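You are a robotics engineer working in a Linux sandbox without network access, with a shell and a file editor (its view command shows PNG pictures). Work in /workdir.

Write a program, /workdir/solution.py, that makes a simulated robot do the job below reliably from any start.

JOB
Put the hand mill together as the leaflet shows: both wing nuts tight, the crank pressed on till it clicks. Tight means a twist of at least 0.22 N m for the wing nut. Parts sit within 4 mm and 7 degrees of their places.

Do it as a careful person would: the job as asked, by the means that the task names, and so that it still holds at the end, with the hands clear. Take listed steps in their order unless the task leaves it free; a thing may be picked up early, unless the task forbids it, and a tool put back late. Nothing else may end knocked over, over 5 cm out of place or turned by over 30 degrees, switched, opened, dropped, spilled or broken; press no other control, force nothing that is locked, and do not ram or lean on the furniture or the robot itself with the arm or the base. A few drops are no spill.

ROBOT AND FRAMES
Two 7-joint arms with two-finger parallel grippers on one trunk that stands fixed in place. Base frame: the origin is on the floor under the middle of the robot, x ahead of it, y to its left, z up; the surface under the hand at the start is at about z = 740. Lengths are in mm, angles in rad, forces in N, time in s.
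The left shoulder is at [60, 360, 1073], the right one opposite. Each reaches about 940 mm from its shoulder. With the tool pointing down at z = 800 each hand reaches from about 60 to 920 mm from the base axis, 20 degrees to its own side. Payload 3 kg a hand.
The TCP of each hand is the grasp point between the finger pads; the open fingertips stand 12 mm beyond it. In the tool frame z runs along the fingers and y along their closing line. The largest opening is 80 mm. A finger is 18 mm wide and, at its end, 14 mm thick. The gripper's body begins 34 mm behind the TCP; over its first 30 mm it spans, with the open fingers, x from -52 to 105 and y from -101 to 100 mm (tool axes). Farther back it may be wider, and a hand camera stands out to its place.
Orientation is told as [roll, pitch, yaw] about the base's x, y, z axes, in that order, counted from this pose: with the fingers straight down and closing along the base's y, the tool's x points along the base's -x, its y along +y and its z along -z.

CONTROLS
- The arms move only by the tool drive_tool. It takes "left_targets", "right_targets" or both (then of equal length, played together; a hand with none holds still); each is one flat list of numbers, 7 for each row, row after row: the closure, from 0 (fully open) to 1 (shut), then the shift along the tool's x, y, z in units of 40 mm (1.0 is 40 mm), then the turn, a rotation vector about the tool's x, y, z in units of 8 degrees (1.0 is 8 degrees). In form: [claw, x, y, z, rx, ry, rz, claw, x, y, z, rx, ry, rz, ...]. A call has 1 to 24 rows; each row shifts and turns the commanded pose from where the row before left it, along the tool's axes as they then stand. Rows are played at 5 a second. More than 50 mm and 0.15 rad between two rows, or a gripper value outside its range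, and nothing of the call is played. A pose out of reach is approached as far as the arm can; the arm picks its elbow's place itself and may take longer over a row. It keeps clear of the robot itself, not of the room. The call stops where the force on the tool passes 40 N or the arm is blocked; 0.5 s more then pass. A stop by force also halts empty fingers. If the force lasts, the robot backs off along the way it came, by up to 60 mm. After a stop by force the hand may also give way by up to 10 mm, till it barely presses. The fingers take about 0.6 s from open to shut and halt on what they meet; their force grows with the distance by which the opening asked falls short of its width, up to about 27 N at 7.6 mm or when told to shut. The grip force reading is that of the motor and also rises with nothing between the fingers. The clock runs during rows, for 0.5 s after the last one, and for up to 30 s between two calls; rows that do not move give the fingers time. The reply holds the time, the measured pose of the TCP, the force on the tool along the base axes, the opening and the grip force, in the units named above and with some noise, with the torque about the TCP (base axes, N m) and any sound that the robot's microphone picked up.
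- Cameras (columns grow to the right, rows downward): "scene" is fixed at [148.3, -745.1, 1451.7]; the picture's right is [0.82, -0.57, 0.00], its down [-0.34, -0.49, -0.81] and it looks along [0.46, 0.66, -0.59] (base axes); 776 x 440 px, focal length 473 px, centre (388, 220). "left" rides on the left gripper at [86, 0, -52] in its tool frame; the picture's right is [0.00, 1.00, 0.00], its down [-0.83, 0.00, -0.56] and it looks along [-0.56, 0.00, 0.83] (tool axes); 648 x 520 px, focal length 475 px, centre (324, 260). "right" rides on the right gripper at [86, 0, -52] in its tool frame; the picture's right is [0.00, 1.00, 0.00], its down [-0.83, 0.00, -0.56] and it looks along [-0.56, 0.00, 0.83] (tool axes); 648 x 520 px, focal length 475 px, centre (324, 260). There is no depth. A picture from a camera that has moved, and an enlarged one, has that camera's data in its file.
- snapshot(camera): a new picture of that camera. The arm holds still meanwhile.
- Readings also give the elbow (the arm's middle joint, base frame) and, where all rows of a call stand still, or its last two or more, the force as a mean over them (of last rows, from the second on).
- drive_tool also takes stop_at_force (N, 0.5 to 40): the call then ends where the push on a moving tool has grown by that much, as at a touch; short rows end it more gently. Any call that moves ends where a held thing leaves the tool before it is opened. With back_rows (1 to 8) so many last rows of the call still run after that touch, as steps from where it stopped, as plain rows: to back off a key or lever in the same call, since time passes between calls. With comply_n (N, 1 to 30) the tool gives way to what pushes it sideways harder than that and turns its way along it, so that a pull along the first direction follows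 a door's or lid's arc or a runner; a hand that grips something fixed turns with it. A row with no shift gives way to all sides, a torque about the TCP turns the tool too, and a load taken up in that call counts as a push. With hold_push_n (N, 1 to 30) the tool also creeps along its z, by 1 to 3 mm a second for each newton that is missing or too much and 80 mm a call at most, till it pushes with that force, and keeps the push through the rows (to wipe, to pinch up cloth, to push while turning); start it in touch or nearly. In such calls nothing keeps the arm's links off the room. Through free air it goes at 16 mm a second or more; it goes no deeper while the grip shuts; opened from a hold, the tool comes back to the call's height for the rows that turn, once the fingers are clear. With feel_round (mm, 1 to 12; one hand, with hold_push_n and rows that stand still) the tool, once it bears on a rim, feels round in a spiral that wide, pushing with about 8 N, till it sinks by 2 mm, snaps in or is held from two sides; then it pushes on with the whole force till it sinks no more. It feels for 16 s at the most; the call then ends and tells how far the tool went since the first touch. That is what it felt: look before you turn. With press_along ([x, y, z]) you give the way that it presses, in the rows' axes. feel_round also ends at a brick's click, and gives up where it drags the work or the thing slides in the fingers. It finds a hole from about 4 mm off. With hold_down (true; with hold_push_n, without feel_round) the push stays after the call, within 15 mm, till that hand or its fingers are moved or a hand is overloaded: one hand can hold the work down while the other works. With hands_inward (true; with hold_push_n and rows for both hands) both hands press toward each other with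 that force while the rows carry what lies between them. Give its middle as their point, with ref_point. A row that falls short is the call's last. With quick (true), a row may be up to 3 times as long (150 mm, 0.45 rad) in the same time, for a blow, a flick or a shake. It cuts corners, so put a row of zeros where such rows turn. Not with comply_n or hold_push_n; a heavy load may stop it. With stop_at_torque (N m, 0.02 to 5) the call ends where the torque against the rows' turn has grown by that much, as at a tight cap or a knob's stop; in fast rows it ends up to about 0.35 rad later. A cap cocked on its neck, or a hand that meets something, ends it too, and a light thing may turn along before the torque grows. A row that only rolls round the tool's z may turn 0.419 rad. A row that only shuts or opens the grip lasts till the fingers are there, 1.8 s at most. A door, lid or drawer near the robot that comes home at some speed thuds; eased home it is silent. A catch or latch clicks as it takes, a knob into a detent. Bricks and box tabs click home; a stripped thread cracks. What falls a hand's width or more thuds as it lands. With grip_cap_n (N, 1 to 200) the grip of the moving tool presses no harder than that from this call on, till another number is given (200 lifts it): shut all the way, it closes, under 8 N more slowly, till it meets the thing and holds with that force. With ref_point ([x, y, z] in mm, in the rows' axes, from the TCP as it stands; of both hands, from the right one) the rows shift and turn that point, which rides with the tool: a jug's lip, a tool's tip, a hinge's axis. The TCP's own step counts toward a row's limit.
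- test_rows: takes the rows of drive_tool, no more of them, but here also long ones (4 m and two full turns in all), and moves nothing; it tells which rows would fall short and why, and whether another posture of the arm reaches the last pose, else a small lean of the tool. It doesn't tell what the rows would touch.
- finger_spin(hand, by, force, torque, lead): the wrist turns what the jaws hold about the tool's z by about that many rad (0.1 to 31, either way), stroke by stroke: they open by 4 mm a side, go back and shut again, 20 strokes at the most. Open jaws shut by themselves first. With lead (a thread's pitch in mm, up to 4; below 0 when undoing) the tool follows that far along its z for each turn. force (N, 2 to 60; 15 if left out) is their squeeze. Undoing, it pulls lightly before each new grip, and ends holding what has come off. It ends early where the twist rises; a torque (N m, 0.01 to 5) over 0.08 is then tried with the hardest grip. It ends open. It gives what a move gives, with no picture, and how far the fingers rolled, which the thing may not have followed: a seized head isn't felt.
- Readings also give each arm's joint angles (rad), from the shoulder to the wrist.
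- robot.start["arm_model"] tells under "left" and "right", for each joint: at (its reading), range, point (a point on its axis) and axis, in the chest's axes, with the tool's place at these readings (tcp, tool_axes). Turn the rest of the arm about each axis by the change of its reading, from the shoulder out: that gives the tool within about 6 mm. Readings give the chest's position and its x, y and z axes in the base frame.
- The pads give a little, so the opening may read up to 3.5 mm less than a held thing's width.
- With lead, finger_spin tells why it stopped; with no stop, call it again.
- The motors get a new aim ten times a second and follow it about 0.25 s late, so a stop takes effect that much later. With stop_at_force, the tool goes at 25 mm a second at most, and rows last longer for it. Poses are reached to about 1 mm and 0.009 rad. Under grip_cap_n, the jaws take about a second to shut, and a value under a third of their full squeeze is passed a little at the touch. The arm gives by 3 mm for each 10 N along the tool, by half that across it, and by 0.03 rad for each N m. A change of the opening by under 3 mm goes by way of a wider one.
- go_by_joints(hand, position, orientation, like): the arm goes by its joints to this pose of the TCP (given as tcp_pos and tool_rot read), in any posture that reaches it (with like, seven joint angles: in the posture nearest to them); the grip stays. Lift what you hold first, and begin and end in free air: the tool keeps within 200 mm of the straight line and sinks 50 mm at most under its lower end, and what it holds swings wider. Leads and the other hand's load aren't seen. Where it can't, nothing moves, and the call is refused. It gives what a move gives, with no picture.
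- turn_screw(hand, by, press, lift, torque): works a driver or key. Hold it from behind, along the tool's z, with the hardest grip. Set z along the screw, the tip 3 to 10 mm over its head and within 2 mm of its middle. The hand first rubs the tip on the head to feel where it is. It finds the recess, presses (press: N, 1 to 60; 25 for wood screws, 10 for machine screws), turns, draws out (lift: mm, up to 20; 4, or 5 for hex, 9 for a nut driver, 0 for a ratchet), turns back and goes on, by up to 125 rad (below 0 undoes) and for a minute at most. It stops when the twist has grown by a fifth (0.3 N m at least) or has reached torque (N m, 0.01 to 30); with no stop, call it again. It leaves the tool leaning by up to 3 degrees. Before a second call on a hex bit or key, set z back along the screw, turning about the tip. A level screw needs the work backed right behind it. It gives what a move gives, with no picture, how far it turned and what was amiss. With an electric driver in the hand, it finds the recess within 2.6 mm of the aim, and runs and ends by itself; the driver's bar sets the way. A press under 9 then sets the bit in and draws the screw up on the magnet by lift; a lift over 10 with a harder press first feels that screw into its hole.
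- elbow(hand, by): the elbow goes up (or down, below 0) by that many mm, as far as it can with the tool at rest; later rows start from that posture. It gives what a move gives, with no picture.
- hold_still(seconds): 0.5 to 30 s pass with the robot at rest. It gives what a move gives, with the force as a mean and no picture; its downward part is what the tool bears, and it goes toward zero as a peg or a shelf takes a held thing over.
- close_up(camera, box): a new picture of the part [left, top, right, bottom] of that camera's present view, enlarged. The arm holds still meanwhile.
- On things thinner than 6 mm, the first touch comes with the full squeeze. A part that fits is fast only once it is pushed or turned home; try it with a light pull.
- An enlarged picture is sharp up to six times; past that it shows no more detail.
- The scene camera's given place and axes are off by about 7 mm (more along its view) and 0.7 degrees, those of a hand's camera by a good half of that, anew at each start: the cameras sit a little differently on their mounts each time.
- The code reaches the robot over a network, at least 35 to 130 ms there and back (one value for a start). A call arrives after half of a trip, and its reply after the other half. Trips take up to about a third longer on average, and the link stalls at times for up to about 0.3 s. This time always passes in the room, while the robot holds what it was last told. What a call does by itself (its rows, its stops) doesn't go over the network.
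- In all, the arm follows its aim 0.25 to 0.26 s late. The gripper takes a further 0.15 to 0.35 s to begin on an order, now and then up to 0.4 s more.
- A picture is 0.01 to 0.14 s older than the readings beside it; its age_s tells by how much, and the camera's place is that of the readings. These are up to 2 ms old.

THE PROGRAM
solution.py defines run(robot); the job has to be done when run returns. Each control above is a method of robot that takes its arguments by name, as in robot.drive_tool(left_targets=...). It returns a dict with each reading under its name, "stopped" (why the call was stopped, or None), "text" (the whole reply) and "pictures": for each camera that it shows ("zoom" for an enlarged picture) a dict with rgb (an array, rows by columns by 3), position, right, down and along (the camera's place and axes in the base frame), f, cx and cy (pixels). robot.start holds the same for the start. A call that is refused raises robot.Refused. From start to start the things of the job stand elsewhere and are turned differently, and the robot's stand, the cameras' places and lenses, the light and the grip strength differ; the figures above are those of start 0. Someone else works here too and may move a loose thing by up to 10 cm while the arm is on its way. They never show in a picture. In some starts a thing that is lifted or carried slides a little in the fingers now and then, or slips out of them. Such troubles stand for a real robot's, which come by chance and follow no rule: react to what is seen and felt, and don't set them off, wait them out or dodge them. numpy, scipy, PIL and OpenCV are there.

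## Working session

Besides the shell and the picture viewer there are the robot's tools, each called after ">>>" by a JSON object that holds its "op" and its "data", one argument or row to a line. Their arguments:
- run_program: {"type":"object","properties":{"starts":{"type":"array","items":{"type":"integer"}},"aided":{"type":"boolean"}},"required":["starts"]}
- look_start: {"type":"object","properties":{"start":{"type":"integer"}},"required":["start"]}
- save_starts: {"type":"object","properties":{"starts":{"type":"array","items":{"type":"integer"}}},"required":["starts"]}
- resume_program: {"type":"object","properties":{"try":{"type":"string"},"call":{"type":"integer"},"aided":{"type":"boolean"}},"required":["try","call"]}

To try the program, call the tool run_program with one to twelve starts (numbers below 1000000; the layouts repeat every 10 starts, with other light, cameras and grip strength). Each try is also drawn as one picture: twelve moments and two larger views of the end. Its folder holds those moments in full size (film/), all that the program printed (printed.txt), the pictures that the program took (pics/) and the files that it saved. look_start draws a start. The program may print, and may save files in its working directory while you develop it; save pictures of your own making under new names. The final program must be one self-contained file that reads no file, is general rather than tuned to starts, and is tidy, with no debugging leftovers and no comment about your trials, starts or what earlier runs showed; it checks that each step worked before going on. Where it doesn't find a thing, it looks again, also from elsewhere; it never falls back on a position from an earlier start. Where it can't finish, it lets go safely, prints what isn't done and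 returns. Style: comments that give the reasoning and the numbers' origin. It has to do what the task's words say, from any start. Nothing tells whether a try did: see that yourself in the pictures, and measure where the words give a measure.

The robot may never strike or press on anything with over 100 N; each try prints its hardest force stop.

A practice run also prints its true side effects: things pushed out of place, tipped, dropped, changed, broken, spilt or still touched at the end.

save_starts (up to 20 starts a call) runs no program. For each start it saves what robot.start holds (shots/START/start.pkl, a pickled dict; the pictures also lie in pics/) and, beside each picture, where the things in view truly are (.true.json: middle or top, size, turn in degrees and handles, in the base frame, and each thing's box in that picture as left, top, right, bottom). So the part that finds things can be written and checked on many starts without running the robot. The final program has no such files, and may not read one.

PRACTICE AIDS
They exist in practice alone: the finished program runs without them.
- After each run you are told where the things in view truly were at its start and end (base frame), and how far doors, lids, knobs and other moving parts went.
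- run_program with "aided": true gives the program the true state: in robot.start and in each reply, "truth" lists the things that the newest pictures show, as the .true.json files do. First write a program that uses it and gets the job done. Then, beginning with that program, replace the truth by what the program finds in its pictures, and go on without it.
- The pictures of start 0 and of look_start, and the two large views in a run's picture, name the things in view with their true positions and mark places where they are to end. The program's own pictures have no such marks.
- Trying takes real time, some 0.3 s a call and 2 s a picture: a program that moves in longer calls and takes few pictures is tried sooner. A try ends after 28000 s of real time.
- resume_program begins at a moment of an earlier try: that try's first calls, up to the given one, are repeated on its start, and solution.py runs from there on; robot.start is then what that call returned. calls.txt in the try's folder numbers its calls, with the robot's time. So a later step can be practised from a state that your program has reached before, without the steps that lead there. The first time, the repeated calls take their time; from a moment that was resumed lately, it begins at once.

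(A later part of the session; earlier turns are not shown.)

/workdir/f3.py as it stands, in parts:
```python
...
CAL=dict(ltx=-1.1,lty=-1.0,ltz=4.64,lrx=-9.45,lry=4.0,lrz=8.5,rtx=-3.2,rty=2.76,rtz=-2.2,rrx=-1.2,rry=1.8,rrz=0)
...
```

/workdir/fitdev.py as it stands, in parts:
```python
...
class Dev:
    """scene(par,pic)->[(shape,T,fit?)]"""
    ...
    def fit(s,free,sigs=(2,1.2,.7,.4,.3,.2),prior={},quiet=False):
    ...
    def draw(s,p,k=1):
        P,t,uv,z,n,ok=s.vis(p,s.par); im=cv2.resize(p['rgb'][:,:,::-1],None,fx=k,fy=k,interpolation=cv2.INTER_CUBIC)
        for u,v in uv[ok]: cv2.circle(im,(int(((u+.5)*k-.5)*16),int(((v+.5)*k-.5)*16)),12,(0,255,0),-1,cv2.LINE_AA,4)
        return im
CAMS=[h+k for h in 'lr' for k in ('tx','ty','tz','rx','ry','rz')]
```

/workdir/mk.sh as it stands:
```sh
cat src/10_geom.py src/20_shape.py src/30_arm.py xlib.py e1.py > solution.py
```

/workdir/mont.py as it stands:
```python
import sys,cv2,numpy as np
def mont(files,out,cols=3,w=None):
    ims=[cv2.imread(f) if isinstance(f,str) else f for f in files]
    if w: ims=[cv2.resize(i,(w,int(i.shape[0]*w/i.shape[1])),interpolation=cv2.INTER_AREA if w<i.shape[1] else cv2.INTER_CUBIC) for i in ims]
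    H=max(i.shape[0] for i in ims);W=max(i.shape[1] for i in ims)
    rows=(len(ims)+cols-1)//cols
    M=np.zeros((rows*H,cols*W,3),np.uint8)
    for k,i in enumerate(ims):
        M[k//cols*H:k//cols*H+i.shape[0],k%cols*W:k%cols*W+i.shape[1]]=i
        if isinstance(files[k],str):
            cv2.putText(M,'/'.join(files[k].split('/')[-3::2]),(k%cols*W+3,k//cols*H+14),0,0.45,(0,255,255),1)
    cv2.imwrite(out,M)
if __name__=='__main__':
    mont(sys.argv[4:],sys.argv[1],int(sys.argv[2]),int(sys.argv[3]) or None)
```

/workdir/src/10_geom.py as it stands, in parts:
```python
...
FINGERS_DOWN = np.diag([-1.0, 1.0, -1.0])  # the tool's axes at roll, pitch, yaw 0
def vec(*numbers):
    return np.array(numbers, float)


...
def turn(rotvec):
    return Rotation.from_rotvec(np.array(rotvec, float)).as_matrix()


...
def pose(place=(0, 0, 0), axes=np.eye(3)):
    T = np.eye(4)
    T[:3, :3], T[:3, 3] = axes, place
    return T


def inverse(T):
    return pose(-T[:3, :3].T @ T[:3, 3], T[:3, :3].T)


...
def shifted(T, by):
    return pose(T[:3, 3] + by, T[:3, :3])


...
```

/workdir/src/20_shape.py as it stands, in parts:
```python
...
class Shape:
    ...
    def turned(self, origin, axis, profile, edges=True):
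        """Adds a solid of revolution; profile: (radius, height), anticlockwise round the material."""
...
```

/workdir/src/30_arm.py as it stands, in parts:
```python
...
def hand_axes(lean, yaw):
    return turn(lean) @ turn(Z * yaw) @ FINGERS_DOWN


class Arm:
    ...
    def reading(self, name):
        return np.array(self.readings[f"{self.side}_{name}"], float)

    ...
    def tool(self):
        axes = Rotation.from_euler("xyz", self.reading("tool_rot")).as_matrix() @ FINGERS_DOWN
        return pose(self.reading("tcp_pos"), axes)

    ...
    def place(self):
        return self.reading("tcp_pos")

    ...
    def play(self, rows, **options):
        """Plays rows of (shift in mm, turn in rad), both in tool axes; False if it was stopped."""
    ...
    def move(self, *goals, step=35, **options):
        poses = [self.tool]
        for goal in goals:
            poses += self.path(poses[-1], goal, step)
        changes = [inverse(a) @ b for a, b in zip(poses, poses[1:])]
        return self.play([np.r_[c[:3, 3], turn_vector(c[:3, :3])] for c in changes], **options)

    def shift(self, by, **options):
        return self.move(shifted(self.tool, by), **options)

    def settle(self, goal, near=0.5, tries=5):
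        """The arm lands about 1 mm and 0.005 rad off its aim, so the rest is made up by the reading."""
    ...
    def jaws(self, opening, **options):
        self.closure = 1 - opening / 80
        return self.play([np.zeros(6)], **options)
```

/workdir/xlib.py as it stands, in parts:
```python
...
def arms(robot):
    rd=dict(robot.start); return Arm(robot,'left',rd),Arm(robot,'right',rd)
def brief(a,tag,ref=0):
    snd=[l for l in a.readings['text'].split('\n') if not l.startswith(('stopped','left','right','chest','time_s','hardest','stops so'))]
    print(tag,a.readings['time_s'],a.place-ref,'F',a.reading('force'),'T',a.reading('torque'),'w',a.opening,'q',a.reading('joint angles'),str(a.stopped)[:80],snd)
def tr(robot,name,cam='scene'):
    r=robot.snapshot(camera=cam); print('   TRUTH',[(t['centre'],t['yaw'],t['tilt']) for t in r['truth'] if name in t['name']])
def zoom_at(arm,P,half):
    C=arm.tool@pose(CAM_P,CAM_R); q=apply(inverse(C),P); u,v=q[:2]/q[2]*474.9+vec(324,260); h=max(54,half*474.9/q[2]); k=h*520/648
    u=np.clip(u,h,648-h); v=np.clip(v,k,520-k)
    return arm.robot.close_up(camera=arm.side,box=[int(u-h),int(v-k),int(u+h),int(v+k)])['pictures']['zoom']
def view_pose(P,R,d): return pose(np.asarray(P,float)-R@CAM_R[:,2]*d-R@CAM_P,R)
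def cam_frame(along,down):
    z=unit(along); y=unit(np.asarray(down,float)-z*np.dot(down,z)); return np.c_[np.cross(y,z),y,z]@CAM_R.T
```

>>> {"op": "resume_program", "data": {
  "try": "017_start0",
  "call": 324,
  "aided": true
}}

```text
start 0: the program ran to its end; ended at 452 s after 25 calls; force stops 0; side effects: none; picture: runs/018_start0/film.png
truly, at the start (base frame, mm): mill auger middle [566.0, 243.0, 758.0], turned -13.0 degrees; eared grinding plate middle [910.0, 178.0, 787.0], turned 0.0 degrees; hubbed grinding plate middle [910.0, 253.0, 786.0], turned 121.0 degrees; mill bridge middle [684.0, 26.0, 750.0], turned 73.0 degrees; mill hopper middle [820.0, -364.0, 782.0], turned 80.0 degrees; wing nut middle [842.0, 361.0, 751.0], turned -107.0 degrees; wing nut middle [671.0, 304.0, 751.0], turned -131.0 degrees; mill crank middle [660.0, -440.0, 752.0], turned 153.0 degrees
truly, at the end (base frame, mm): mill auger middle [650.0, -179.0, 879.0], turned 174.0 degrees; eared grinding plate middle [650.0, -126.0, 879.0], turned 74.0 degrees; hubbed grinding plate middle [650.0, -109.0, 878.0], turned 15.0 degrees; mill bridge middle [650.0, -101.0, 879.0], turned -2.0 degrees; mill hopper middle [829.0, -353.0, 772.0], turned 80.0 degrees; mill crank middle [657.0, -444.0, 752.0], turned 154.0 degrees; leaflet middle [1027.0, -74.0, 873.0], turned -95.0 degrees
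  -96. ] F [ 0.3  0.2 -0.1] T [ 0.    0.01 -0.02] w 0.0 q [-0.33  0.92  0.53  1.58 -0.58  0.81 -1.13] None []
pull 421.8 [  92.9 -152.1  -95.7] F [-0.4  0.4 -1.1] T [-0.04 -0.05  0.02] w 0.0 q [-0.34  0.92  0.53  1.58 -0.58  0.81 -1.14] None []
pull 423.1 [  93.  -153.6  -94.8] F [-0.9  0.5  0.1] T [-0.01 -0.03  0.03] w 0.0 q [-0.34  0.92  0.53  1.58 -0.58  0.81 -1.14] None []
pull 424.5 [  92.1 -155.3  -94.9] F [ 0.8 -0.5  0.7] T [-0.01 -0.01  0.02] w 0.0 q [-0.34  0.91  0.53  1.59 -0.58  0.81 -1.14] None []
pull 425.9 [  93.1 -157.1  -95.8] F [-0.4 -0.1 -0.7] T [-0.04  0.   -0.02] w 0.0 q [-0.34  0.92  0.53  1.59 -0.58  0.81 -1.15] None []
pull 427.2 [  93.2 -160.2  -95.9] F [ 0.  -0.2 -0.3] T [-0.02  0.01  0.03] w 0.0 q [-0.35  0.92  0.53  1.59 -0.58  0.81 -1.15] None []
pull 428.6 [  92.8 -162.4  -96. ] F [-0.1  0.3 -0.2] T [ 0.03 -0.02  0.02] w 0.0 q [-0.35  0.92  0.53  1.59 -0.58  0.8  -1.15] None []
pull 429.9 [  92.6 -164.4  -95.8] F [-0.1  0.2  0.9] T [-0.02  0.    0.  ] w 0.0 q [-0.35  0.92  0.53  1.59 -0.58  0.8  -1.16] None []
pull 431.3 [  92.9 -166.1  -96.2] F [-0.4  0.2 -0.3] T [ 0.   -0.06  0.01] w 0.0 q [-0.36  0.92  0.53  1.59 -0.58  0.8  -1.16] None []
pull 432.7 [  92.4 -168.2  -97.1] F [-0.3 -0.2  0.9] T [ 0.01 -0.04  0.  ] w 0.0 q [-0.36  0.92  0.53  1.59 -0.58  0.8  -1.16] None []
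   TRUTH [([650.0, -179.0, 879.0], 174.0, 90), ([650.0, -126.0, 879.0], 74.0, 90), ([650.0, -109.0, 878.0], 15.0, 90), ([650.0, -101.0, 879.0], -2.0, 90), ([829.0, -353.0, 772.0], 80.0, 65), ([842.0, 361.0, 751.0], -107.0, 0), ([590.0, -74.0, 880.0], -180.0, 90), ([657.0, -444.0, 752.0], 154.0, 90), ([1027.0, -74.0, 873.0], -95.0, 0)]
relax 434.2 [  93.2 -165.3  -97.8] F [-0.2  0.5  0.4] T [-0.02  0.    0.01] w 0.0 q [-0.35  0.92  0.53  1.59 -0.58  0.8  -1.16] None []
open 435.4 [  93.2 -165.3  -97.8] F [0.1 0.3 0.2] T [0.   0.   0.04] w 45.1 q [-0.35  0.92  0.53  1.59 -0.58  0.8  -1.16] None []
   TRUTH [([657.0, -444.0, 752.0], 154.0, 90)]
   TRUTH [([657.0, -444.0, 752.0], 154.0, 90)]
   TRUTH [([657.0, -444.0, 752.0], 154.0, 90)]
   TRUTH [([657.0, -444.0, 752.0], 154.0, 90)]
   TRUTH [([657.0, -444.0, 752.0], 154.0, 90)]
   TRUTH [([650.0, -179.0, 879.0], 174.0, 90), ([650.0, -126.0, 879.0], 74.0, 90), ([650.0, -109.0, 878.0], 15.0, 90), ([650.0, -101.0, 879.0], -2.0, 90), ([829.0, -353.0, 772.0], 80.0, 65), ([842.0, 361.0, 751.0], -107.0, 0), ([590.0, -74.0, 880.0], -180.0, 90), ([657.0, -444.0, 752.0], 154.0, 90), ([1027.0, -74.0, 873.0], -95.0, 0)]
```

```bash
cd /workdir && cat > e1.py <<'EOF'
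def run(robot):
    L,Rr=arms(robot)
    for k in range(3):
        t=[t for t in robot.snapshot(camera='left')['truth'] if 'crank' in t['name']][0]
        R=turn(Z*np.radians(t['yaw']-180)); C=pose(vec(*t['centre'][:2],752.7)+R@vec(-46.8,43.3,0),R); print(C[:3,3])
        G=C@pose(vec(95,-45,1),hand_axes(0*Z,np.pi/2))
        Rr.jaws(45); Rr.move(shifted(G,Z*150),shifted(G,Z*30)); Rr.move(G,step=10); Rr.settle(G); Rr.jaws(0); brief(Rr,'grip')
        hold=inverse(Rr.tool)@C
        Rr.shift(Z*30,step=10); brief(Rr,'lift'); Rr.shift(Z*100,step=20); brief(Rr,'lift')
        if Rr.opening>10: break
    goal=pose(M+vec(0,-145,0))@inverse(hold)
    Rr.move(shifted(goal,vec(0,-40,30)),goal); Rr.settle(goal); brief(Rr,'pre',M)
    if Rr.opening<10: return
    T=Rr.tool; T[:3,3]=M+vec(95.0,-181,0.5); Rr.settle(T); zoom_at(L,M+vec(0,-130,0),30)
    Rr.shift(Y*32,step=2,stop_at_force=14); brief(Rr,'push',M); tr(robot,'','left')
    for i in range(9):
        Rr.play([np.r_[Rr.tool[:3,:3].T@(-Y*2),0,0,0]]+[np.zeros(6)]*3); brief(Rr,'pull',M)
        if Rr.reading('force')[1]>5 or Rr.stopped: break
    tr(robot,'','left'); zoom_at(L,M+vec(0,-130,0),30); zoom_at(L,M+vec(0,20,0),50)
    Rr.play([np.r_[Rr.tool[:3,:3].T@(Y*2),0,0,0]]+[np.zeros(6)]*3); brief(Rr,'relax',M)
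    Rr.jaws(45); brief(Rr,'open',M);  tr(robot,'crank','left')
    Rr.shift(Z*60); tr(robot,'crank','left')
    for i in range(3): robot.hold_still(seconds=1); tr(robot,'crank','left')
    robot.hold_still(seconds=10); tr(robot,'','left')
EOF
sh mk.sh
```

```text
(no output)
```

>>> {"op": "resume_program", "data": {
  "try": "015_start0",
  "call": 287,
  "aided": true
}}

```text
start 0: the program ran to its end; ended at 435 s after 45 calls; force stops 0; side effects: none; picture: runs/019_start0/film.png
truly, at the start (base frame, mm): mill auger middle [566.0, 243.0, 758.0], turned -13.0 degrees; eared grinding plate middle [910.0, 178.0, 787.0], turned 0.0 degrees; hubbed grinding plate middle [910.0, 253.0, 786.0], turned 121.0 degrees; mill bridge middle [684.0, 26.0, 750.0], turned 73.0 degrees; mill hopper middle [820.0, -364.0, 782.0], turned 80.0 degrees; wing nut middle [842.0, 361.0, 751.0], turned -107.0 degrees; wing nut middle [671.0, 304.0, 751.0], turned -131.0 degrees; mill crank middle [660.0, -440.0, 752.0], turned 153.0 degrees
truly, at the end (base frame, mm): eared grinding plate middle [650.0, -126.0, 879.0], turned 89.0 degrees; hubbed grinding plate middle [650.0, -107.0, 878.0], turned 0.0 degrees; mill bridge middle [650.0, -101.0, 879.0], turned 83.0 degrees; mill hopper middle [820.0, -364.0, 782.0], turned 80.0 degrees; mill crank middle [658.0, -286.0, 833.0], turned 179.0 degrees; leaflet middle [1027.0, -74.0, 873.0], turned -95.0 degrees
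 0.95 -1.17] None ['heard: snap']
   TRUTH [([650.0, -176.0, 879.0], 159.0, 90), ([650.0, -126.0, 879.0], 82.0, 90), ([650.0, -107.0, 878.0], 62.0, 90), ([650.0, -101.0, 879.0], 69.0, 90), ([820.0, -364.0, 782.0], 80.0, 0), ([842.0, 361.0, 751.0], -107.0, 0), ([590.0, -74.0, 880.0], -180.0, 90), ([698.0, -283.0, 880.0], -180.0, 90), ([1027.0, -74.0, 873.0], -95.0, 0)]
pull 407.5 [  96.1 -154.7    0.4] F [ 1.6 -7.5 -1.1] T [-0.03  0.    0.23] w 23.7 q [-0.4   0.76  0.62  1.6  -0.52  0.95 -1.17] None []
pull 408.8 [  96.2 -154.7    0.6] F [-2.6 -5.5 -2. ] T [-0.11 -0.08  0.18] w 23.7 q [-0.4   0.76  0.62  1.6  -0.52  0.95 -1.18] None []
pull 410.2 [  96.1 -154.8    0.8] F [-0.2 -0.5 -3.1] T [-0.11 -0.12  0.17] w 23.7 q [-0.4   0.76  0.62  1.61 -0.52  0.94 -1.17] None []
pull 411.6 [  95.8 -156.9    0.3] F [-0.9  2.1 -2.7] T [-0.02 -0.08 -0.01] w 23.7 q [-0.4   0.76  0.62  1.61 -0.52  0.94 -1.18] None []
pull 413.0 [  95.7 -158.     0.5] F [-1.8  3.  -1.7] T [-0.07 -0.1   0.01] w 23.7 q [-0.4   0.76  0.62  1.61 -0.52  0.94 -1.18] None []
pull 414.4 [  95.  -158.9    0.6] F [-2.1  4.8 -1.8] T [-0.05 -0.11 -0.15] w 23.7 q [-0.41  0.76  0.62  1.61 -0.52  0.94 -1.18] None []
pull 415.7 [  94.8 -159.2    0.6] F [-2.7  7.8 -2.6] T [-0.05 -0.08 -0.23] w 23.7 q [-0.41  0.76  0.62  1.61 -0.51  0.94 -1.18] None []
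   TRUTH [([650.0, -179.0, 879.0], 168.0, 90), ([650.0, -126.0, 879.0], 89.0, 90), ([650.0, -109.0, 878.0], 24.0, 90), ([650.0, -101.0, 879.0], 82.0, 90), ([820.0, -364.0, 782.0], 80.0, 0), ([842.0, 361.0, 751.0], -107.0, 0), ([590.0, -74.0, 880.0], -180.0, 90), ([697.0, -287.0, 879.0], 180.0, 90), ([1027.0, -74.0, 873.0], -95.0, 0)]
relax 417.3 [  94.8 -159.2    0.7] F [-0.6  3.5 -2.3] T [-0.04 -0.14 -0.14] w 23.7 q [-0.41  0.76  0.62  1.61 -0.52  0.94 -1.18] None []
open 418.9 [  94.9 -159.1    0.6] F [ 0.3  0.  -0.3] T [-0.04  0.04 -0.01] w 44.9 q [-0.41  0.76  0.62  1.61 -0.51  0.94 -1.18] None []
   TRUTH [([665.0, -286.0, 835.0], 180.0, 90)]
   TRUTH [([658.0, -286.0, 833.0], 179.0, 90)]
   TRUTH [([658.0, -286.0, 833.0], 179.0, 90)]
   TRUTH [([658.0, -286.0, 833.0], 179.0, 90)]
   TRUTH [([658.0, -286.0, 833.0], 179.0, 90)]
   TRUTH [([650.0, -178.0, 879.0], 0.0, 90), ([650.0, -126.0, 879.0], 89.0, 90), ([650.0, -107.0, 878.0], 0.0, 90), ([650.0, -101.0, 879.0], 83.0, 90), ([820.0, -364.0, 782.0], 80.0, 0), ([842.0, 361.0, 751.0], -107.0, 0), ([590.0, -74.0, 880.0], -180.0, 90), ([658.0, -286.0, 833.0], 179.0, 90), ([1027.0, -74.0, 873.0], -95.0, 0)]
```

```bash
cd /workdir && sed 's/ q \[[^]]*\]//' runs/019_start0/printed.txt | cut -c1-420
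```

```text
[ 637.96 -380.17  752.7 ]
grip 391.5 [ 701.9 -463.6  753.9] F [-0.6 -0.1 -0.1] T [0.01 0.01 0.  ] w 23.7 None []
lift 392.6 [ 702.2 -463.5  784.2] F [ 0.5  0.3 -0.9] T [-0.04 -0.01 -0.04] w 23.7 None []
lift 394.2 [ 702.3 -464.8  882. ] F [ 1.   0.2 -2.2] T [-0.02 -0.03  0.  ] w 23.7 None []
pre 400.0 [  94.8 -191.5    1.2] F [-0.2  0.8 -1.3] T [-0.01 -0.05 -0.03] w 23.7 None []
push 406.1 [  96.1 -154.8    0.6] F [ 2.5 -9.9 -1.3] T [-0.03 -0.07  0.24] w 23.7 None ['heard: snap']
   TRUTH [([650.0, -176.0, 879.0], 159.0, 90), ([650.0, -126.0, 879.0], 82.0, 90), ([650.0, -107.0, 878.0], 62.0, 90), ([650.0, -101.0, 879.0], 69.0, 90), ([820.0, -364.0, 782.0], 80.0, 0), ([842.0, 361.0, 751.0], -107.0, 0), ([590.0, -74.0, 880.0], -180.0, 90), ([698.0, -283.0, 880.0], -180.0, 90), ([1027.0, -74.0, 873.0], -95.0, 0)]
pull 407.5 [  96.1 -154.7    0.4] F [ 1.6 -7.5 -1.1] T [-0.03  0.    0.23] w 23.7 None []
pull 408.8 [  96.2 -154.7    0.6] F [-2.6 -5.5 -2. ] T [-0.11 -0.08  0.18] w 23.7 None []
pull 410.2 [  96.1 -154.8    0.8] F [-0.2 -0.5 -3.1] T [-0.11 -0.12  0.17] w 23.7 None []
pull 411.6 [  95.8 -156.9    0.3] F [-0.9  2.1 -2.7] T [-0.02 -0.08 -0.01] w 23.7 None []
pull 413.0 [  95.7 -158.     0.5] F [-1.8  3.  -1.7] T [-0.07 -0.1   0.01] w 23.7 None []
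pull 414.4 [  95.  -158.9    0.6] F [-2.1  4.8 -1.8] T [-0.05 -0.11 -0.15] w 23.7 None []
pull 415.7 [  94.8 -159.2    0.6] F [-2.7  7.8 -2.6] T [-0.05 -0.08 -0.23] w 23.7 None []
   TRUTH [([650.0, -179.0, 879.0], 168.0, 90), ([650.0, -126.0, 879.0], 89.0, 90), ([650.0, -109.0, 878.0], 24.0, 90), ([650.0, -101.0, 879.0], 82.0, 90), ([820.0, -364.0, 782.0], 80.0, 0), ([842.0, 361.0, 751.0], -107.0, 0), ([590.0, -74.0, 880.0], -180.0, 90), ([697.0, -287.0, 879.0], 180.0, 90), ([1027.0, -74.0, 873.0], -95.0, 0)]
relax 417.3 [  94.8 -159.2    0.7] F [-0.6  3.5 -2.3] T [-0.04 -0.14 -0.14] w 23.7 None []
open 418.9 [  94.9 -159.1    0.6] F [ 0.3  0.  -0.3] T [-0.04  0.04 -0.01] w 44.9 None []
   TRUTH [([665.0, -286.0, 835.0], 180.0, 90)]
   TRUTH [([658.0, -286.0, 833.0], 179.0, 90)]
   TRUTH [([658.0, -286.0, 833.0], 179.0, 90)]
   TRUTH [([658.0, -286.0, 833.0], 179.0, 90)]
   TRUTH [([658.0, -286.0, 833.0], 179.0, 90)]
   TRUTH [([650.0, -178.0, 879.0], 0.0, 90), ([650.0, -126.0, 879.0], 89.0, 90), ([650.0, -107.0, 878.0], 0.0, 90), ([650.0, -101.0, 879.0], 83.0, 90), ([820.0, -364.0, 782.0], 80.0, 0), ([842.0, 361.0, 751.0], -107.0, 0), ([590.0, -74.0, 880.0], -180.0, 90), ([658.0, -286.0, 833.0], 179.0, 90), ([1027.0, -74.0, 873.0], -95.0, 0)]
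```

```bash
cd /workdir && cat > f6.py <<'EOF'
from f3 import *
pics=[pic(4,n,'right') for n in (19,20)]+[pic(15,n,'right') for n in (330,332,334)]+[pic(15,354,'left')][:0]
par=dict(CAL,x=820,y=-364,r=16.5,h=25,R=52,Ri=49,H=85,H1=75,ri=14,hi=25,H2=75)
def scene(q,p):
    s=Shape().turned((0,0,0),Z,[(q['ri'],0),(q['r'],0),(q['r'],q['h']),(q['R'],q['H1']),(q['R'],q['H']),(q['Ri'],q['H']),(q['Ri'],q['H2']),(q['ri'],q['hi']),(q['ri'],0)])
    return [(s,pose(vec(q['x'],q['y'],740)),True)]
D=Dev(pics,scene,par)
D.fit(['x','y'],sigs=(1.5,1),quiet=True)
D.fit('x y r h R Ri H H1 H2 ri hi'.split(),sigs=(1,1,.7,.5),quiet=True)
D.fit('x y r h R Ri H H1 H2 ri hi'.split()+CAMS[6:9],sigs=(.7,.5),quiet=True)
mont([D.draw(p) for p in (pics[0],pics[2],pics[4])],'v/a.png',3)
EOF
python3 f6.py
cat > e1.py <<'EOF'
def run(robot):
    L,Rr=arms(robot)
    L.move(pose(vec(700,200,950),FINGERS_DOWN)); L.jaws(0)
    r=robot.test_rows(left_targets=[1,-3,0,0,0,0,0, 1,-10,0,0,0,0,0, 1,10,0,0,0,0,0]); print({k:v for k,v in r.items()})
    r=robot.test_rows(left_targets=[1,-1,0,0,0,0,0]); print({k:v for k,v in r.items()})
    for tag,yaw,degs in (('camtop',np.pi/2,(0,25,35,45,55,65)),('camlow',-np.pi/2,(15,20,25,30,40)),('side',0,(15,20,25,35,45))):
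        for d in degs:
            R=hand_axes(-X*np.radians(d),yaw if yaw<1 else yaw-0.05)
            L.move(pose(vec(700,180,800+d),R)); L.shift(-Z*(70+d),step=4,stop_at_force=4)
            print(tag,d,'%.1f'%(L.place[2]-740),L.reading('force'),L.reading('torque'),str(L.stopped)[:30]); L.shift(Z*60)
    L.move(pose(vec(700,200,950),FINGERS_DOWN))
    L.move(view_pose(M+vec(0,-48,60),cam_frame([0.45,-.65,-.6],[0,0,1]),330))
    H=vec(820,-364,740)
    G=pose(H+vec(0,-50.5,88),hand_axes(0*Z,0))
    Rr.jaws(20); Rr.move(shifted(G,Z*100),shifted(G,Z*20)); Rr.settle(shifted(G,Z*20)); Rr.move(G,step=5,stop_at_force=5); Rr.settle(G); brief(Rr,'at'); Rr.jaws(0); brief(Rr,'grip'); robot.snapshot(camera='right')
    hold=inverse(Rr.tool)@pose(H)
    Rr.shift(Z*30,step=10); Rr.shift(Z*200,step=20); Rr.play([np.zeros(6)]*4); brief(Rr,'lift'); tr(robot,'hopper','right')
    goal=pose(M+vec(0,-48,62))@inverse(hold)
    Rr.move(shifted(goal,Z*30),goal); Rr.settle(goal); brief(Rr,'pre',M); tr(robot,'hopper','left'); zoom_at(L,M+vec(0,-48,90),70); robot.snapshot(camera='right')
    for i in range(12):
        Rr.shift(-Z*4,step=2,stop_at_force=6); brief(Rr,'down',M)
        if Rr.stopped: break
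    tr(robot,'hopper','left'); Rr.jaws(20); Rr.shift(Z*50); tr(robot,'hopper','left'); zoom_at(L,M+vec(0,-48,70),70)
EOF
sh mk.sh
```

```text
x=819.68(0.12) y=-363.40(0.11)
x=820.96(0.07) y=-363.15(0.04) r=16.73(0.15) h=22.20(0.38) R=53.96(0.05) Ri=50.42(0.05) H=85.31(0.10) H1=77.93(0.20) H2=76.16(0.19) ri=14.35(0.11) hi=19.09(0.42)
x=820.62(0.08) y=-362.99(0.09) r=16.87(0.15) h=21.43(0.44) R=53.99(0.05) Ri=50.45(0.05) H=84.31(0.25) H1=77.26(0.29) H2=75.03(0.29) ri=14.28(0.10) hi=17.71(0.43) rtx=-2.96(0.09) rty=1.96(0.16) rtz=-1.64(0.20)
```

>>> {"op": "resume_program", "data": {
  "try": "015_start0",
  "call": 287,
  "aided": true
}}

```text
start 0: the program ran to its end; ended at 541 s after 89 calls; force stops 2, the hardest at 40 N; side effects: none; picture: runs/020_start0/film.png
truly, at the start (base frame, mm): mill auger middle [566.0, 243.0, 758.0], turned -13.0 degrees; eared grinding plate middle [910.0, 178.0, 787.0], turned 0.0 degrees; hubbed grinding plate middle [910.0, 253.0, 786.0], turned 121.0 degrees; mill bridge middle [684.0, 26.0, 750.0], turned 73.0 degrees; mill hopper middle [820.0, -364.0, 782.0], turned 80.0 degrees; wing nut middle [842.0, 361.0, 751.0], turned -107.0 degrees; wing nut middle [671.0, 304.0, 751.0], turned -131.0 degrees; mill crank middle [660.0, -440.0, 752.0], turned 153.0 degrees
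truly, at the end (base frame, mm): mill auger middle [650.0, -179.0, 879.0], turned 174.0 degrees; eared grinding plate middle [650.0, -126.0, 879.0], turned 74.0 degrees; hubbed grinding plate middle [650.0, -109.0, 878.0], turned 15.0 degrees; mill bridge middle [650.0, -101.0, 879.0], turned -2.0 degrees; mill hopper middle [650.0, -178.0, 949.0], turned 59.0 degrees; wing nut middle [842.0, 361.0, 751.0], turned -107.0 degrees; wing nut middle [590.0, -74.0, 880.0], turned -180.0 degrees; mill crank middle [660.0, -440.0, 752.0], turned 153.0 degrees
': {}}
camtop 0 12.4 [ 0.3 -0.6  0.7] [-0.01  0.03  0.  ] stopped in row 14 (left hand):
camtop 25 15.1 [-0.1  0.3  0.6] [-0.03  0.02  0.02] stopped in row 20 (left hand):
camtop 35 15.5 [-0.1  0.  -0.3] [-0.02 -0.01 -0.01] stopped in row 22 (left hand):
camtop 45 15.3 [-0.2  0.9  0. ] [ 0.   -0.02 -0.03] stopped in row 24 (left hand):
camtop 55 17.3 [-0.4  0.5  0.6] [ 0.   -0.02  0.02] stopped in row 4 (left hand): 
camtop 65 29.2 [-0.7 -0.2 -0.1] [0.01 0.03 0.  ] stopped in row 24 (left hand):
camlow 15 14.1 [-0.3  0.4 -0.2] [ 0.02 -0.02  0.  ] stopped in row 18 (left hand):
camlow 20 14.7 [-0.2 -0.4  0.8] [ 0.03  0.02 -0.03] stopped in row 18 (left hand):
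camlow 25 14.8 [-0.2 -0.1  0. ] [ 0.    0.02 -0.01] stopped in row 20 (left hand):
camlow 30 15.1 [ 0.1 -0.2  1. ] [-0.02  0.01  0.02] stopped in row 21 (left hand):
camlow 40 23.3 [ 0.1 -0.2  0.1] [ 0.04  0.02 -0.04] stopped in row 21 (left hand):
side 15 15.3 [-0.4  0.4 -0.6] [ 0.01 -0.05 -0.01] stopped in row 18 (left hand):
side 20 15.8 [0.1 0.1 0.9] [-0.02  0.01  0.02] stopped in row 18 (left hand):
side 25 16.6 [-0.7  2.1 -0.3] [-0.04 -0.03 -0.04] stopped in row 20 (left hand):
side 35 25.7 [ 0.8 -0.1 -0.4] [-0.03  0.01  0.02] stopped in row 20 (left hand):
side 45 41.2 [ 0.2 -0.6 -0.2] [-0.02 -0.02  0.02] stopped in row 18 (left hand):
at 522.1 [ 819.2 -415.1  827.7] F [-0.4  0.2  0.4] T [-0.02  0.02 -0.02] w 20.2 q [-0.27  1.01  0.3   1.18 -0.3   1.    0.07] None []
grip 523.3 [ 819.1 -414.9  828.2] F [0.2 0.6 0.9] T [0.08 0.04 0.01] w 3.3 q [-0.27  1.01  0.3   1.18 -0.3   1.    0.06] None []
lift 528.7 [ 820.  -414.7 1060.5] F [ 0.   0.2 -1.5] T [-0.07  0.04  0.03] w 3.1 q [-0.26  0.81  0.36  0.91 -0.26  1.45  0.02] None []
   TRUTH [([823.0, -366.0, 1014.0], 76.0, 1)]
pre 535.0 [ -1.5 -99.  149.8] F [-0.6 -0.6 -1. ] T [-0.05 -0.03  0.01] w 3.1 q [-0.23  0.22  0.48  1.92 -0.12  1.02  0.3 ] None []
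   TRUTH [([652.0, -181.0, 983.0], 76.0, 1)]
down 536.2 [ -0.6 -98.4 146.5] F [ 0.4  0.3 -0.3] T [-0.06  0.01  0.04] w 3.1 q [-0.23  0.23  0.48  1.92 -0.12  1.02  0.3 ] None []
down 537.2 [ -1.2 -99.3 142. ] F [ 0.6 -0.6 -1.3] T [-0.08  0.01 -0.02] w 3.1 q [-0.23  0.23  0.48  1.93 -0.12  1.01  0.3 ] None []
down 538.4 [ -0.9 -99.4 140.5] F [ 0.9  0.7 -0.4] T [-0.02 -0.04  0.01] w 3.1 q [-0.23  0.24  0.47  1.93 -0.12  1.    0.3 ] stopped in row 2 (right hand): the force on the tool changed by as much as was a []
   TRUTH [([653.0, -180.0, 975.0], 76.0, 1)]
   TRUTH [([650.0, -178.0, 949.0], 59.0, 1)]
```

```bash
cd /workdir && sed 's/ q \[[^]]*\]//' runs/020_start0/printed.txt | cut -c1-900; python3 mont.py v/m1.png 3 560 $(ls runs/020_start0/pics/*.png | tail -8) v/a.png
```

```text
{'stopped': None, 'text': 'left hand would fall short: row 2, 3 (row 2: the arm is stretched; short by 373.0 mm and 0.0 rad; another posture of the arm reaches the last pose)', 'left hand would fall short': 'row 2, 3 (row 2: the arm is stretched; short by 373.0 mm and 0.0 rad; another posture of the arm reaches the last pose)', 'truth': [{'name': 'mill auger', 'centre': [650.0, -179.0, 879.0], 'size': [36.0, 36.0, 166.0], 'yaw': 174.0, 'tilt': 90, 'foot_top_z': [861.0, 897.0]}, {'name': 'eared grinding plate', 'centre': [650.0, -126.0, 879.0], 'size': [87.0, 142.0, 7.0], 'yaw': 74.0, 'tilt': 90, 'foot_top_z': [835.0, 922.0]}, {'name': 'hubbed grinding plate', 'centre': [650.0, -109.0, 878.0], 'size': [85.0, 85.0, 28.0], 'yaw': 15.0, 'tilt': 90, 'foot_top_z': [835.0, 921.0]}, {'name': 'mill bridge', 'centre': [650.0, -101.0, 879.0], 'size': [19.0, 139.0, 43.0], 'yaw': -2.0, 'tilt': 90, 'f
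{'stopped': None, 'text': 'every row is in reach', 'every row is in reach': '', 'truth': [{'name': 'mill auger', 'centre': [650.0, -179.0, 879.0], 'size': [36.0, 36.0, 166.0], 'yaw': 174.0, 'tilt': 90, 'foot_top_z': [861.0, 897.0]}, {'name': 'eared grinding plate', 'centre': [650.0, -126.0, 879.0], 'size': [87.0, 142.0, 7.0], 'yaw': 74.0, 'tilt': 90, 'foot_top_z': [835.0, 922.0]}, {'name': 'hubbed grinding plate', 'centre': [650.0, -109.0, 878.0], 'size': [85.0, 85.0, 28.0], 'yaw': 15.0, 'tilt': 90, 'foot_top_z': [835.0, 921.0]}, {'name': 'mill bridge', 'centre': [650.0, -101.0, 879.0], 'size': [19.0, 139.0, 43.0], 'yaw': -2.0, 'tilt': 90, 'foot_top_z': [869.0, 889.0]}, {'name': 'mill hopper', 'centre': [820.0, -364.0, 782.0], 'size': [104.0, 104.0, 85.0], 'yaw': 80.0, 'tilt': 0, 'foot_top_z': [740.0, 825.0]}, {'name': 'wing nut', 'centre': [842.0, 361.0, 751.0], 'size': [36.0, 15.0, 22.
camtop 0 12.4 [ 0.3 -0.6  0.7] [-0.01  0.03  0.  ] stopped in row 14 (left hand):
camtop 25 15.1 [-0.1  0.3  0.6] [-0.03  0.02  0.02] stopped in row 20 (left hand):
camtop 35 15.5 [-0.1  0.  -0.3] [-0.02 -0.01 -0.01] stopped in row 22 (left hand):
camtop 45 15.3 [-0.2  0.9  0. ] [ 0.   -0.02 -0.03] stopped in row 24 (left hand):
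camtop 55 17.3 [-0.4  0.5  0.6] [ 0.   -0.02  0.02] stopped in row 4 (left hand): 
camtop 65 29.2 [-0.7 -0.2 -0.1] [0.01 0.03 0.  ] stopped in row 24 (left hand):
camlow 15 14.1 [-0.3  0.4 -0.2] [ 0.02 -0.02  0.  ] stopped in row 18 (left hand):
camlow 20 14.7 [-0.2 -0.4  0.8] [ 0.03  0.02 -0.03] stopped in row 18 (left hand):
camlow 25 14.8 [-0.2 -0.1  0. ] [ 0.    0.02 -0.01] stopped in row 20 (left hand):
camlow 30 15.1 [ 0.1 -0.2  1. ] [-0.02  0.01  0.02] stopped in row 21 (left hand):
camlow 40 23.3 [ 0.1 -0.2  0.1] [ 0.04  0.02 -0.04] stopped in row 21 (left hand):
side 15 15.3 [-0.4  0.4 -0.6] [ 0.01 -0.05 -0.01] stopped in row 18 (left hand):
side 20 15.8 [0.1 0.1 0.9] [-0.02  0.01  0.02] stopped in row 18 (left hand):
side 25 16.6 [-0.7  2.1 -0.3] [-0.04 -0.03 -0.04] stopped in row 20 (left hand):
side 35 25.7 [ 0.8 -0.1 -0.4] [-0.03  0.01  0.02] stopped in row 20 (left hand):
side 45 41.2 [ 0.2 -0.6 -0.2] [-0.02 -0.02  0.02] stopped in row 18 (left hand):
at 522.1 [ 819.2 -415.1  827.7] F [-0.4  0.2  0.4] T [-0.02  0.02 -0.02] w 20.2 None []
grip 523.3 [ 819.1 -414.9  828.2] F [0.2 0.6 0.9] T [0.08 0.04 0.01] w 3.3 None []
lift 528.7 [ 820.  -414.7 1060.5] F [ 0.   0.2 -1.5] T [-0.07  0.04  0.03] w 3.1 None []
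   TRUTH [([823.0, -366.0, 1014.0], 76.0, 1)]
pre 535.0 [ -1.5 -99.  149.8] F [-0.6 -0.6 -1. ] T [-0.05 -0.03  0.01] w 3.1 None []
   TRUTH [([652.0, -181.0, 983.0], 76.0, 1)]
down 536.2 [ -0.6 -98.4 146.5] F [ 0.4  0.3 -0.3] T [-0.06  0.01  0.04] w 3.1 None []
down 537.2 [ -1.2 -99.3 142. ] F [ 0.6 -0.6 -1.3] T [-0.08  0.01 -0.02] w 3.1 None []
down 538.4 [ -0.9 -99.4 140.5] F [ 0.9  0.7 -0.4] T [-0.02 -0.04  0.01] w 3.1 stopped in row 2 (right hand): the force on the tool changed by as much as was a []
   TRUTH [([653.0, -180.0, 975.0], 76.0, 1)]
   TRUTH [([650.0, -178.0, 949.0], 59.0, 1)]
```

View /workdir/v/m1.png

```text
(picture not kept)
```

```bash
cd /workdir; grep -n -i "force" runs/020_start0/calls.txt | cut -c1-160 | head -30; sed 's/ q \[[^]]*\]//' runs/014_start0/printed.txt | cut -c1-140 | head -45; sed 's/ q \[[^]]*\]//' runs/013_start0/printed.txt | cut -c1-170 | tail -42
```

```text
grip 372.3 [ 0.2 20.4 -0.2] F [ 0.2 -0.7  1. ] T [ 0.02 -0.07 -0.01] w 31.9 None []
0.04 [np.float64(0.02), np.float64(-0.03)] 13.2 []
0.09 [np.float64(0.08), np.float64(0.07)] 13.3 []
0.14 [np.float64(0.11), np.float64(0.04)] 13.3 []
0.19 [np.float64(0.11), np.float64(0.11)] 13.3 []
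0.24 [np.float64(0.09), np.float64(0.12)] 13.3 []
0.29 [np.float64(0.09), np.float64(0.07)] 13.4 []
0.34 [np.float64(0.06), np.float64(0.07)] 12.9 []
0.39 [np.float64(0.08), np.float64(0.09)] 13.0 []
0.44 [np.float64(0.04), np.float64(0.1)] 13.7 []
0.49 [np.float64(0.03), np.float64(0.04)] 13.8 []
0.54 [np.float64(0.02), np.float64(0.04)] 14.0 []
0.59 [np.float64(-0.01), np.float64(-0.01)] 14.0 []
0.64 [np.float64(0.01), np.float64(0.0)] 13.5 []
0.69 [np.float64(-0.03), np.float64(-0.05)] 13.4 []
0.74 [np.float64(-0.08), np.float64(-0.05)] 13.4 []
0.79 [np.float64(-0.09), np.float64(-0.06)] 13.4 []
0.84 [np.float64(-0.13), np.float64(-0.11)] 13.1 []
0.89 [np.float64(0.02), np.float64(-0.07)] 13.0 []
0.94 [np.float64(-0.02), np.float64(0.02)] 13.0 []
0.99 [np.float64(0.09), np.float64(0.08)] 13.1 []
1.04 [np.float64(0.14), np.float64(0.11)] 13.1 []
1.08 [np.float64(0.16), np.float64(0.1)] 13.1 []
1.14 [np.float64(0.15), np.float64(0.16)] 13.2 []
1.18 [np.float64(0.18), np.float64(0.13)] 13.2 []
1.23 [np.float64(0.19), np.float64(0.12)] 13.2 []
1.29 [np.float64(0.18), np.float64(0.16)] 13.2 []
1.34 [np.float64(0.23), np.float64(0.16)] 13.3 []
1.39 [np.float64(0.23), np.float64(0.17)] 12.9 []
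1.43 [np.float64(0.19), np.float64(0.2)] 12.9 []
1.49 [np.float64(0.31), np.float64(0.18)] 13.2 []
1.53 [np.float64(0.3), np.float64(0.28)] 13.1 []
1.58 [np.float64(0.41), np.float64(0.25)] 13.2 []
1.63 [np.float64(0.33), np.float64(0.3)] 13.2 []
1.68 [np.float64(0.34), np.float64(0.27)] 13.2 []
1.73 [np.float64(0.35), np.float64(0.33)] 13.5 []
1.78 [np.float64(0.43), np.float64(0.31)] 13.5 []
pull 215.7 [  0.1 -10.1   0. ] F [ 0.9  0.7 -1.7] T [ 0.   -0.07  0.02] w 14.2 stopped in row 2 (left hand): the force on the tool changed by as much as was as []
grip 220.7 [ 0.  -9.8  0. ] F [-0.5 -0.2  0.1] T [-0.04  0.02 -0.01] w 14.1 None []
turn 224.5 [  0.2 -10.3  -0.1] F [ 0.5 -0.6  0.8] T [-0.06 -0.02  0.03] w 14.1 None []
grip 229.7 [  0.1 -11.3  -0.1] F [ 0.   0.6 -0.4] T [-0.02  0.02 -0.04] w 14.1 None []
turn 233.4 [ -0.3 -11.8   0.3] F [-2.2 -1.8  0.2] T [-0.05  0.02  0.03] w 14.0 None []
grip 238.4 [  0.  -10.7  -0.3] F [ 0.1  0.7 -0.6] T [ 0.07  0.01 -0.01] w 14.4 None []
turn 242.2 [  0.  -11.2   0.1] F [-1.8 -1.4  0.5] T [-0.03  0.04  0.04] w 14.3 None []
grip 247.2 [  0.3 -10.4  -0.2] F [ 1.2 -0.8  0.6] T [0. 0. 0.] w 14.0 None []
turn 250.9 [ -0.1 -10.8   0.2] F [-2.3 -2.8 -0.4] T [-0.02 -0.05  0.02] w 14.0 None []
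grip 260.2 [  0.2 -10.7  -0.3] F [1.9 0.3 0.8] T [ 0.02 -0.02  0.02] w 14.3 None []
turn 264.0 [ -0.2 -11.3   0.2] F [ 3.2 -2.   3.2] T [ 0.08  0.03 -0.01] w 14.2 None []
grip 270.8 [  0.3 -11.5  -0.3] F [-0.2 -0.4  0.3] T [-0.01  0.02  0.  ] w 14.0 None []
turn 274.7 [ -0.1 -11.9   0.1] F [ 0.7 -3.9  0.4] T [-0.07 -0.04 -0.01] w 14.0 None []
grip 281.5 [ -0.1 -10.7  -0.1] F [-0.1  0.  -1.5] T [ 0.02  0.   -0.03] w 14.0 None []
turn 285.2 [ -0.3 -11.    0. ] F [1.6 1.9 0.6] T [ 0.03 -0.05  0.07] w 13.9 None []
grip 290.4 [  0.  -10.4   0.1] F [-0.2  0.   0.1] T [ 0.04  0.   -0.01] w 13.4 None []
turn 294.2 [ -1.  -11.    0.7] F [-2.7  2.9  2.3] T [ 0.05  0.01 -0.03] w 13.4 None []
grip 299.6 [  0.  -10.7  -0.2] F [-1.1  1.   0.6] T [-0.03  0.04  0.03] w 13.1 None []
turn 303.5 [ -0.1 -11.2  -0.1] F [ 0.2 -0.4 -0.4] T [0.03 0.01 0.  ] w 13.1 None []
grip 312.9 [ 0.4 -9.6 -0.6] F [ 1.9 -0.3  2.7] T [-0.02  0.03  0.06] w 13.1 None []
turn 316.6 [ -0.4 -10.4   0.3] F [ 3.  -1.7  1.1] T [ 0.06 -0.05 -0.02] w 13.1 None []
grip 324.8 [ -0.2 -10.2   0.3] F [ 0.2 -0.5  0.9] T [ 0.04 -0.01  0.01] w 13.1 None []
turn 328.6 [  0.1 -10.6   0.1] F [ 3.6 -2.9 -0.7] T [-0.02  0.04  0.  ] w 13.1 None []
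grip 334.0 [ -0.5 -10.4   0.5] F [0.4 0.1 0.6] T [0.03 0.   0.02] w 12.9 None []
turn 336.0 [ -0.2 -10.6   0. ] F [ 0.8 -1.3 -0.3] T [-0.08 -0.04 -0.03] w 12.9 stopped in row 7 (left hand): the torque grew by the amount asked; the commanded []
turned [-0.   -0.    1.12]
[ 0.   -0.01  1.15] tight 337.9 [ -0.3 -10.5  -0.1] F [ 3.1 -1.4  0.8] T [-0.02  0.09  0.04] w 12.9 None []
[ 0.   -0.01  1.19] tight 339.8 [ -0.4 -10.5  -0.1] F [ 2.5 -3.1 -0.5] T [-0.02  0.09  0.  ] w 13.0 None []
[ 0.   -0.01  1.24] tight 342.5 [ -0.4 -10.5  -0.1] F [ 0.1 -1.2 -0.2] T [ 0.    0.1  -0.08] w 13.0 None []
[ 0.   -0.01  1.28] tight 344.4 [ -0.3 -10.5  -0.1] F [-0.1 -0.3  0.5] T [ 0.11  0.1  -0.03] w 13.0 None []
[-0.   -0.01  1.32] tight 346.4 [ -0.3 -10.5   0. ] F [-0.1 -0.2  0.2] T [-0.03  0.12 -0.02] w 13.2 None []
[ 0.   -0.01  1.36] tight 348.3 [ -0.2 -10.5   0. ] F [ 0.2 -0.3  0.1] T [ 0.07  0.14 -0.01] w 13.2 None []
[-0.  -0.   1.4] tight 350.2 [ -0.2 -10.5   0. ] F [ 0.2 -0.6  0. ] T [ 0.11  0.16 -0.05] w 13.2 None []
[-0.   -0.01  1.43] tight 352.1 [ -0.2 -10.5   0. ] F [ 0.3 -0.8  0.2] T [ 0.    0.2  -0.06] w 13.2 None []
[-0.   -0.01  1.47] tight 354.1 [ -0.2 -10.5   0. ] F [-0.6  0.2 -0.7] T [0.05 0.17 0.04] w 13.2 None []
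[-0.   -0.01  1.52] tight 356.0 [ -0.1 -10.5   0. ] F [ 0.3 -0.8 -0.5] T [ 0.1   0.18 -0.06] w 13.2 None []
[-0.   -0.01  1.55] tight 358.0 [ -0.1 -10.4   0. ] F [ 3.1 -2.6  0.6] T [ 0.06  0.2  -0.06] w 13.2 None []
[-0.   -0.    1.59] tight 359.9 [ -0.1 -10.4   0. ] F [ 2.9 -1.9  0. ] T [ 0.16  0.17 -0.01] w 13.2 None []
[-0.01 -0.01  1.63] tight 361.8 [ -0.1 -10.4   0.1] F [ 3.6 -2.  -0.5] T [ 0.09  0.17 -0.07] w 13.2 None []
[-0.   -0.01  1.67] tight 363.7 [  0.  -10.4   0.1] F [ 0.2 -0.6 -0.2] T [0.08 0.25 0.17] w 13.7 None []
   TRUTH [([590.0, -74.0, 880.0], -180.0, 90)]
```

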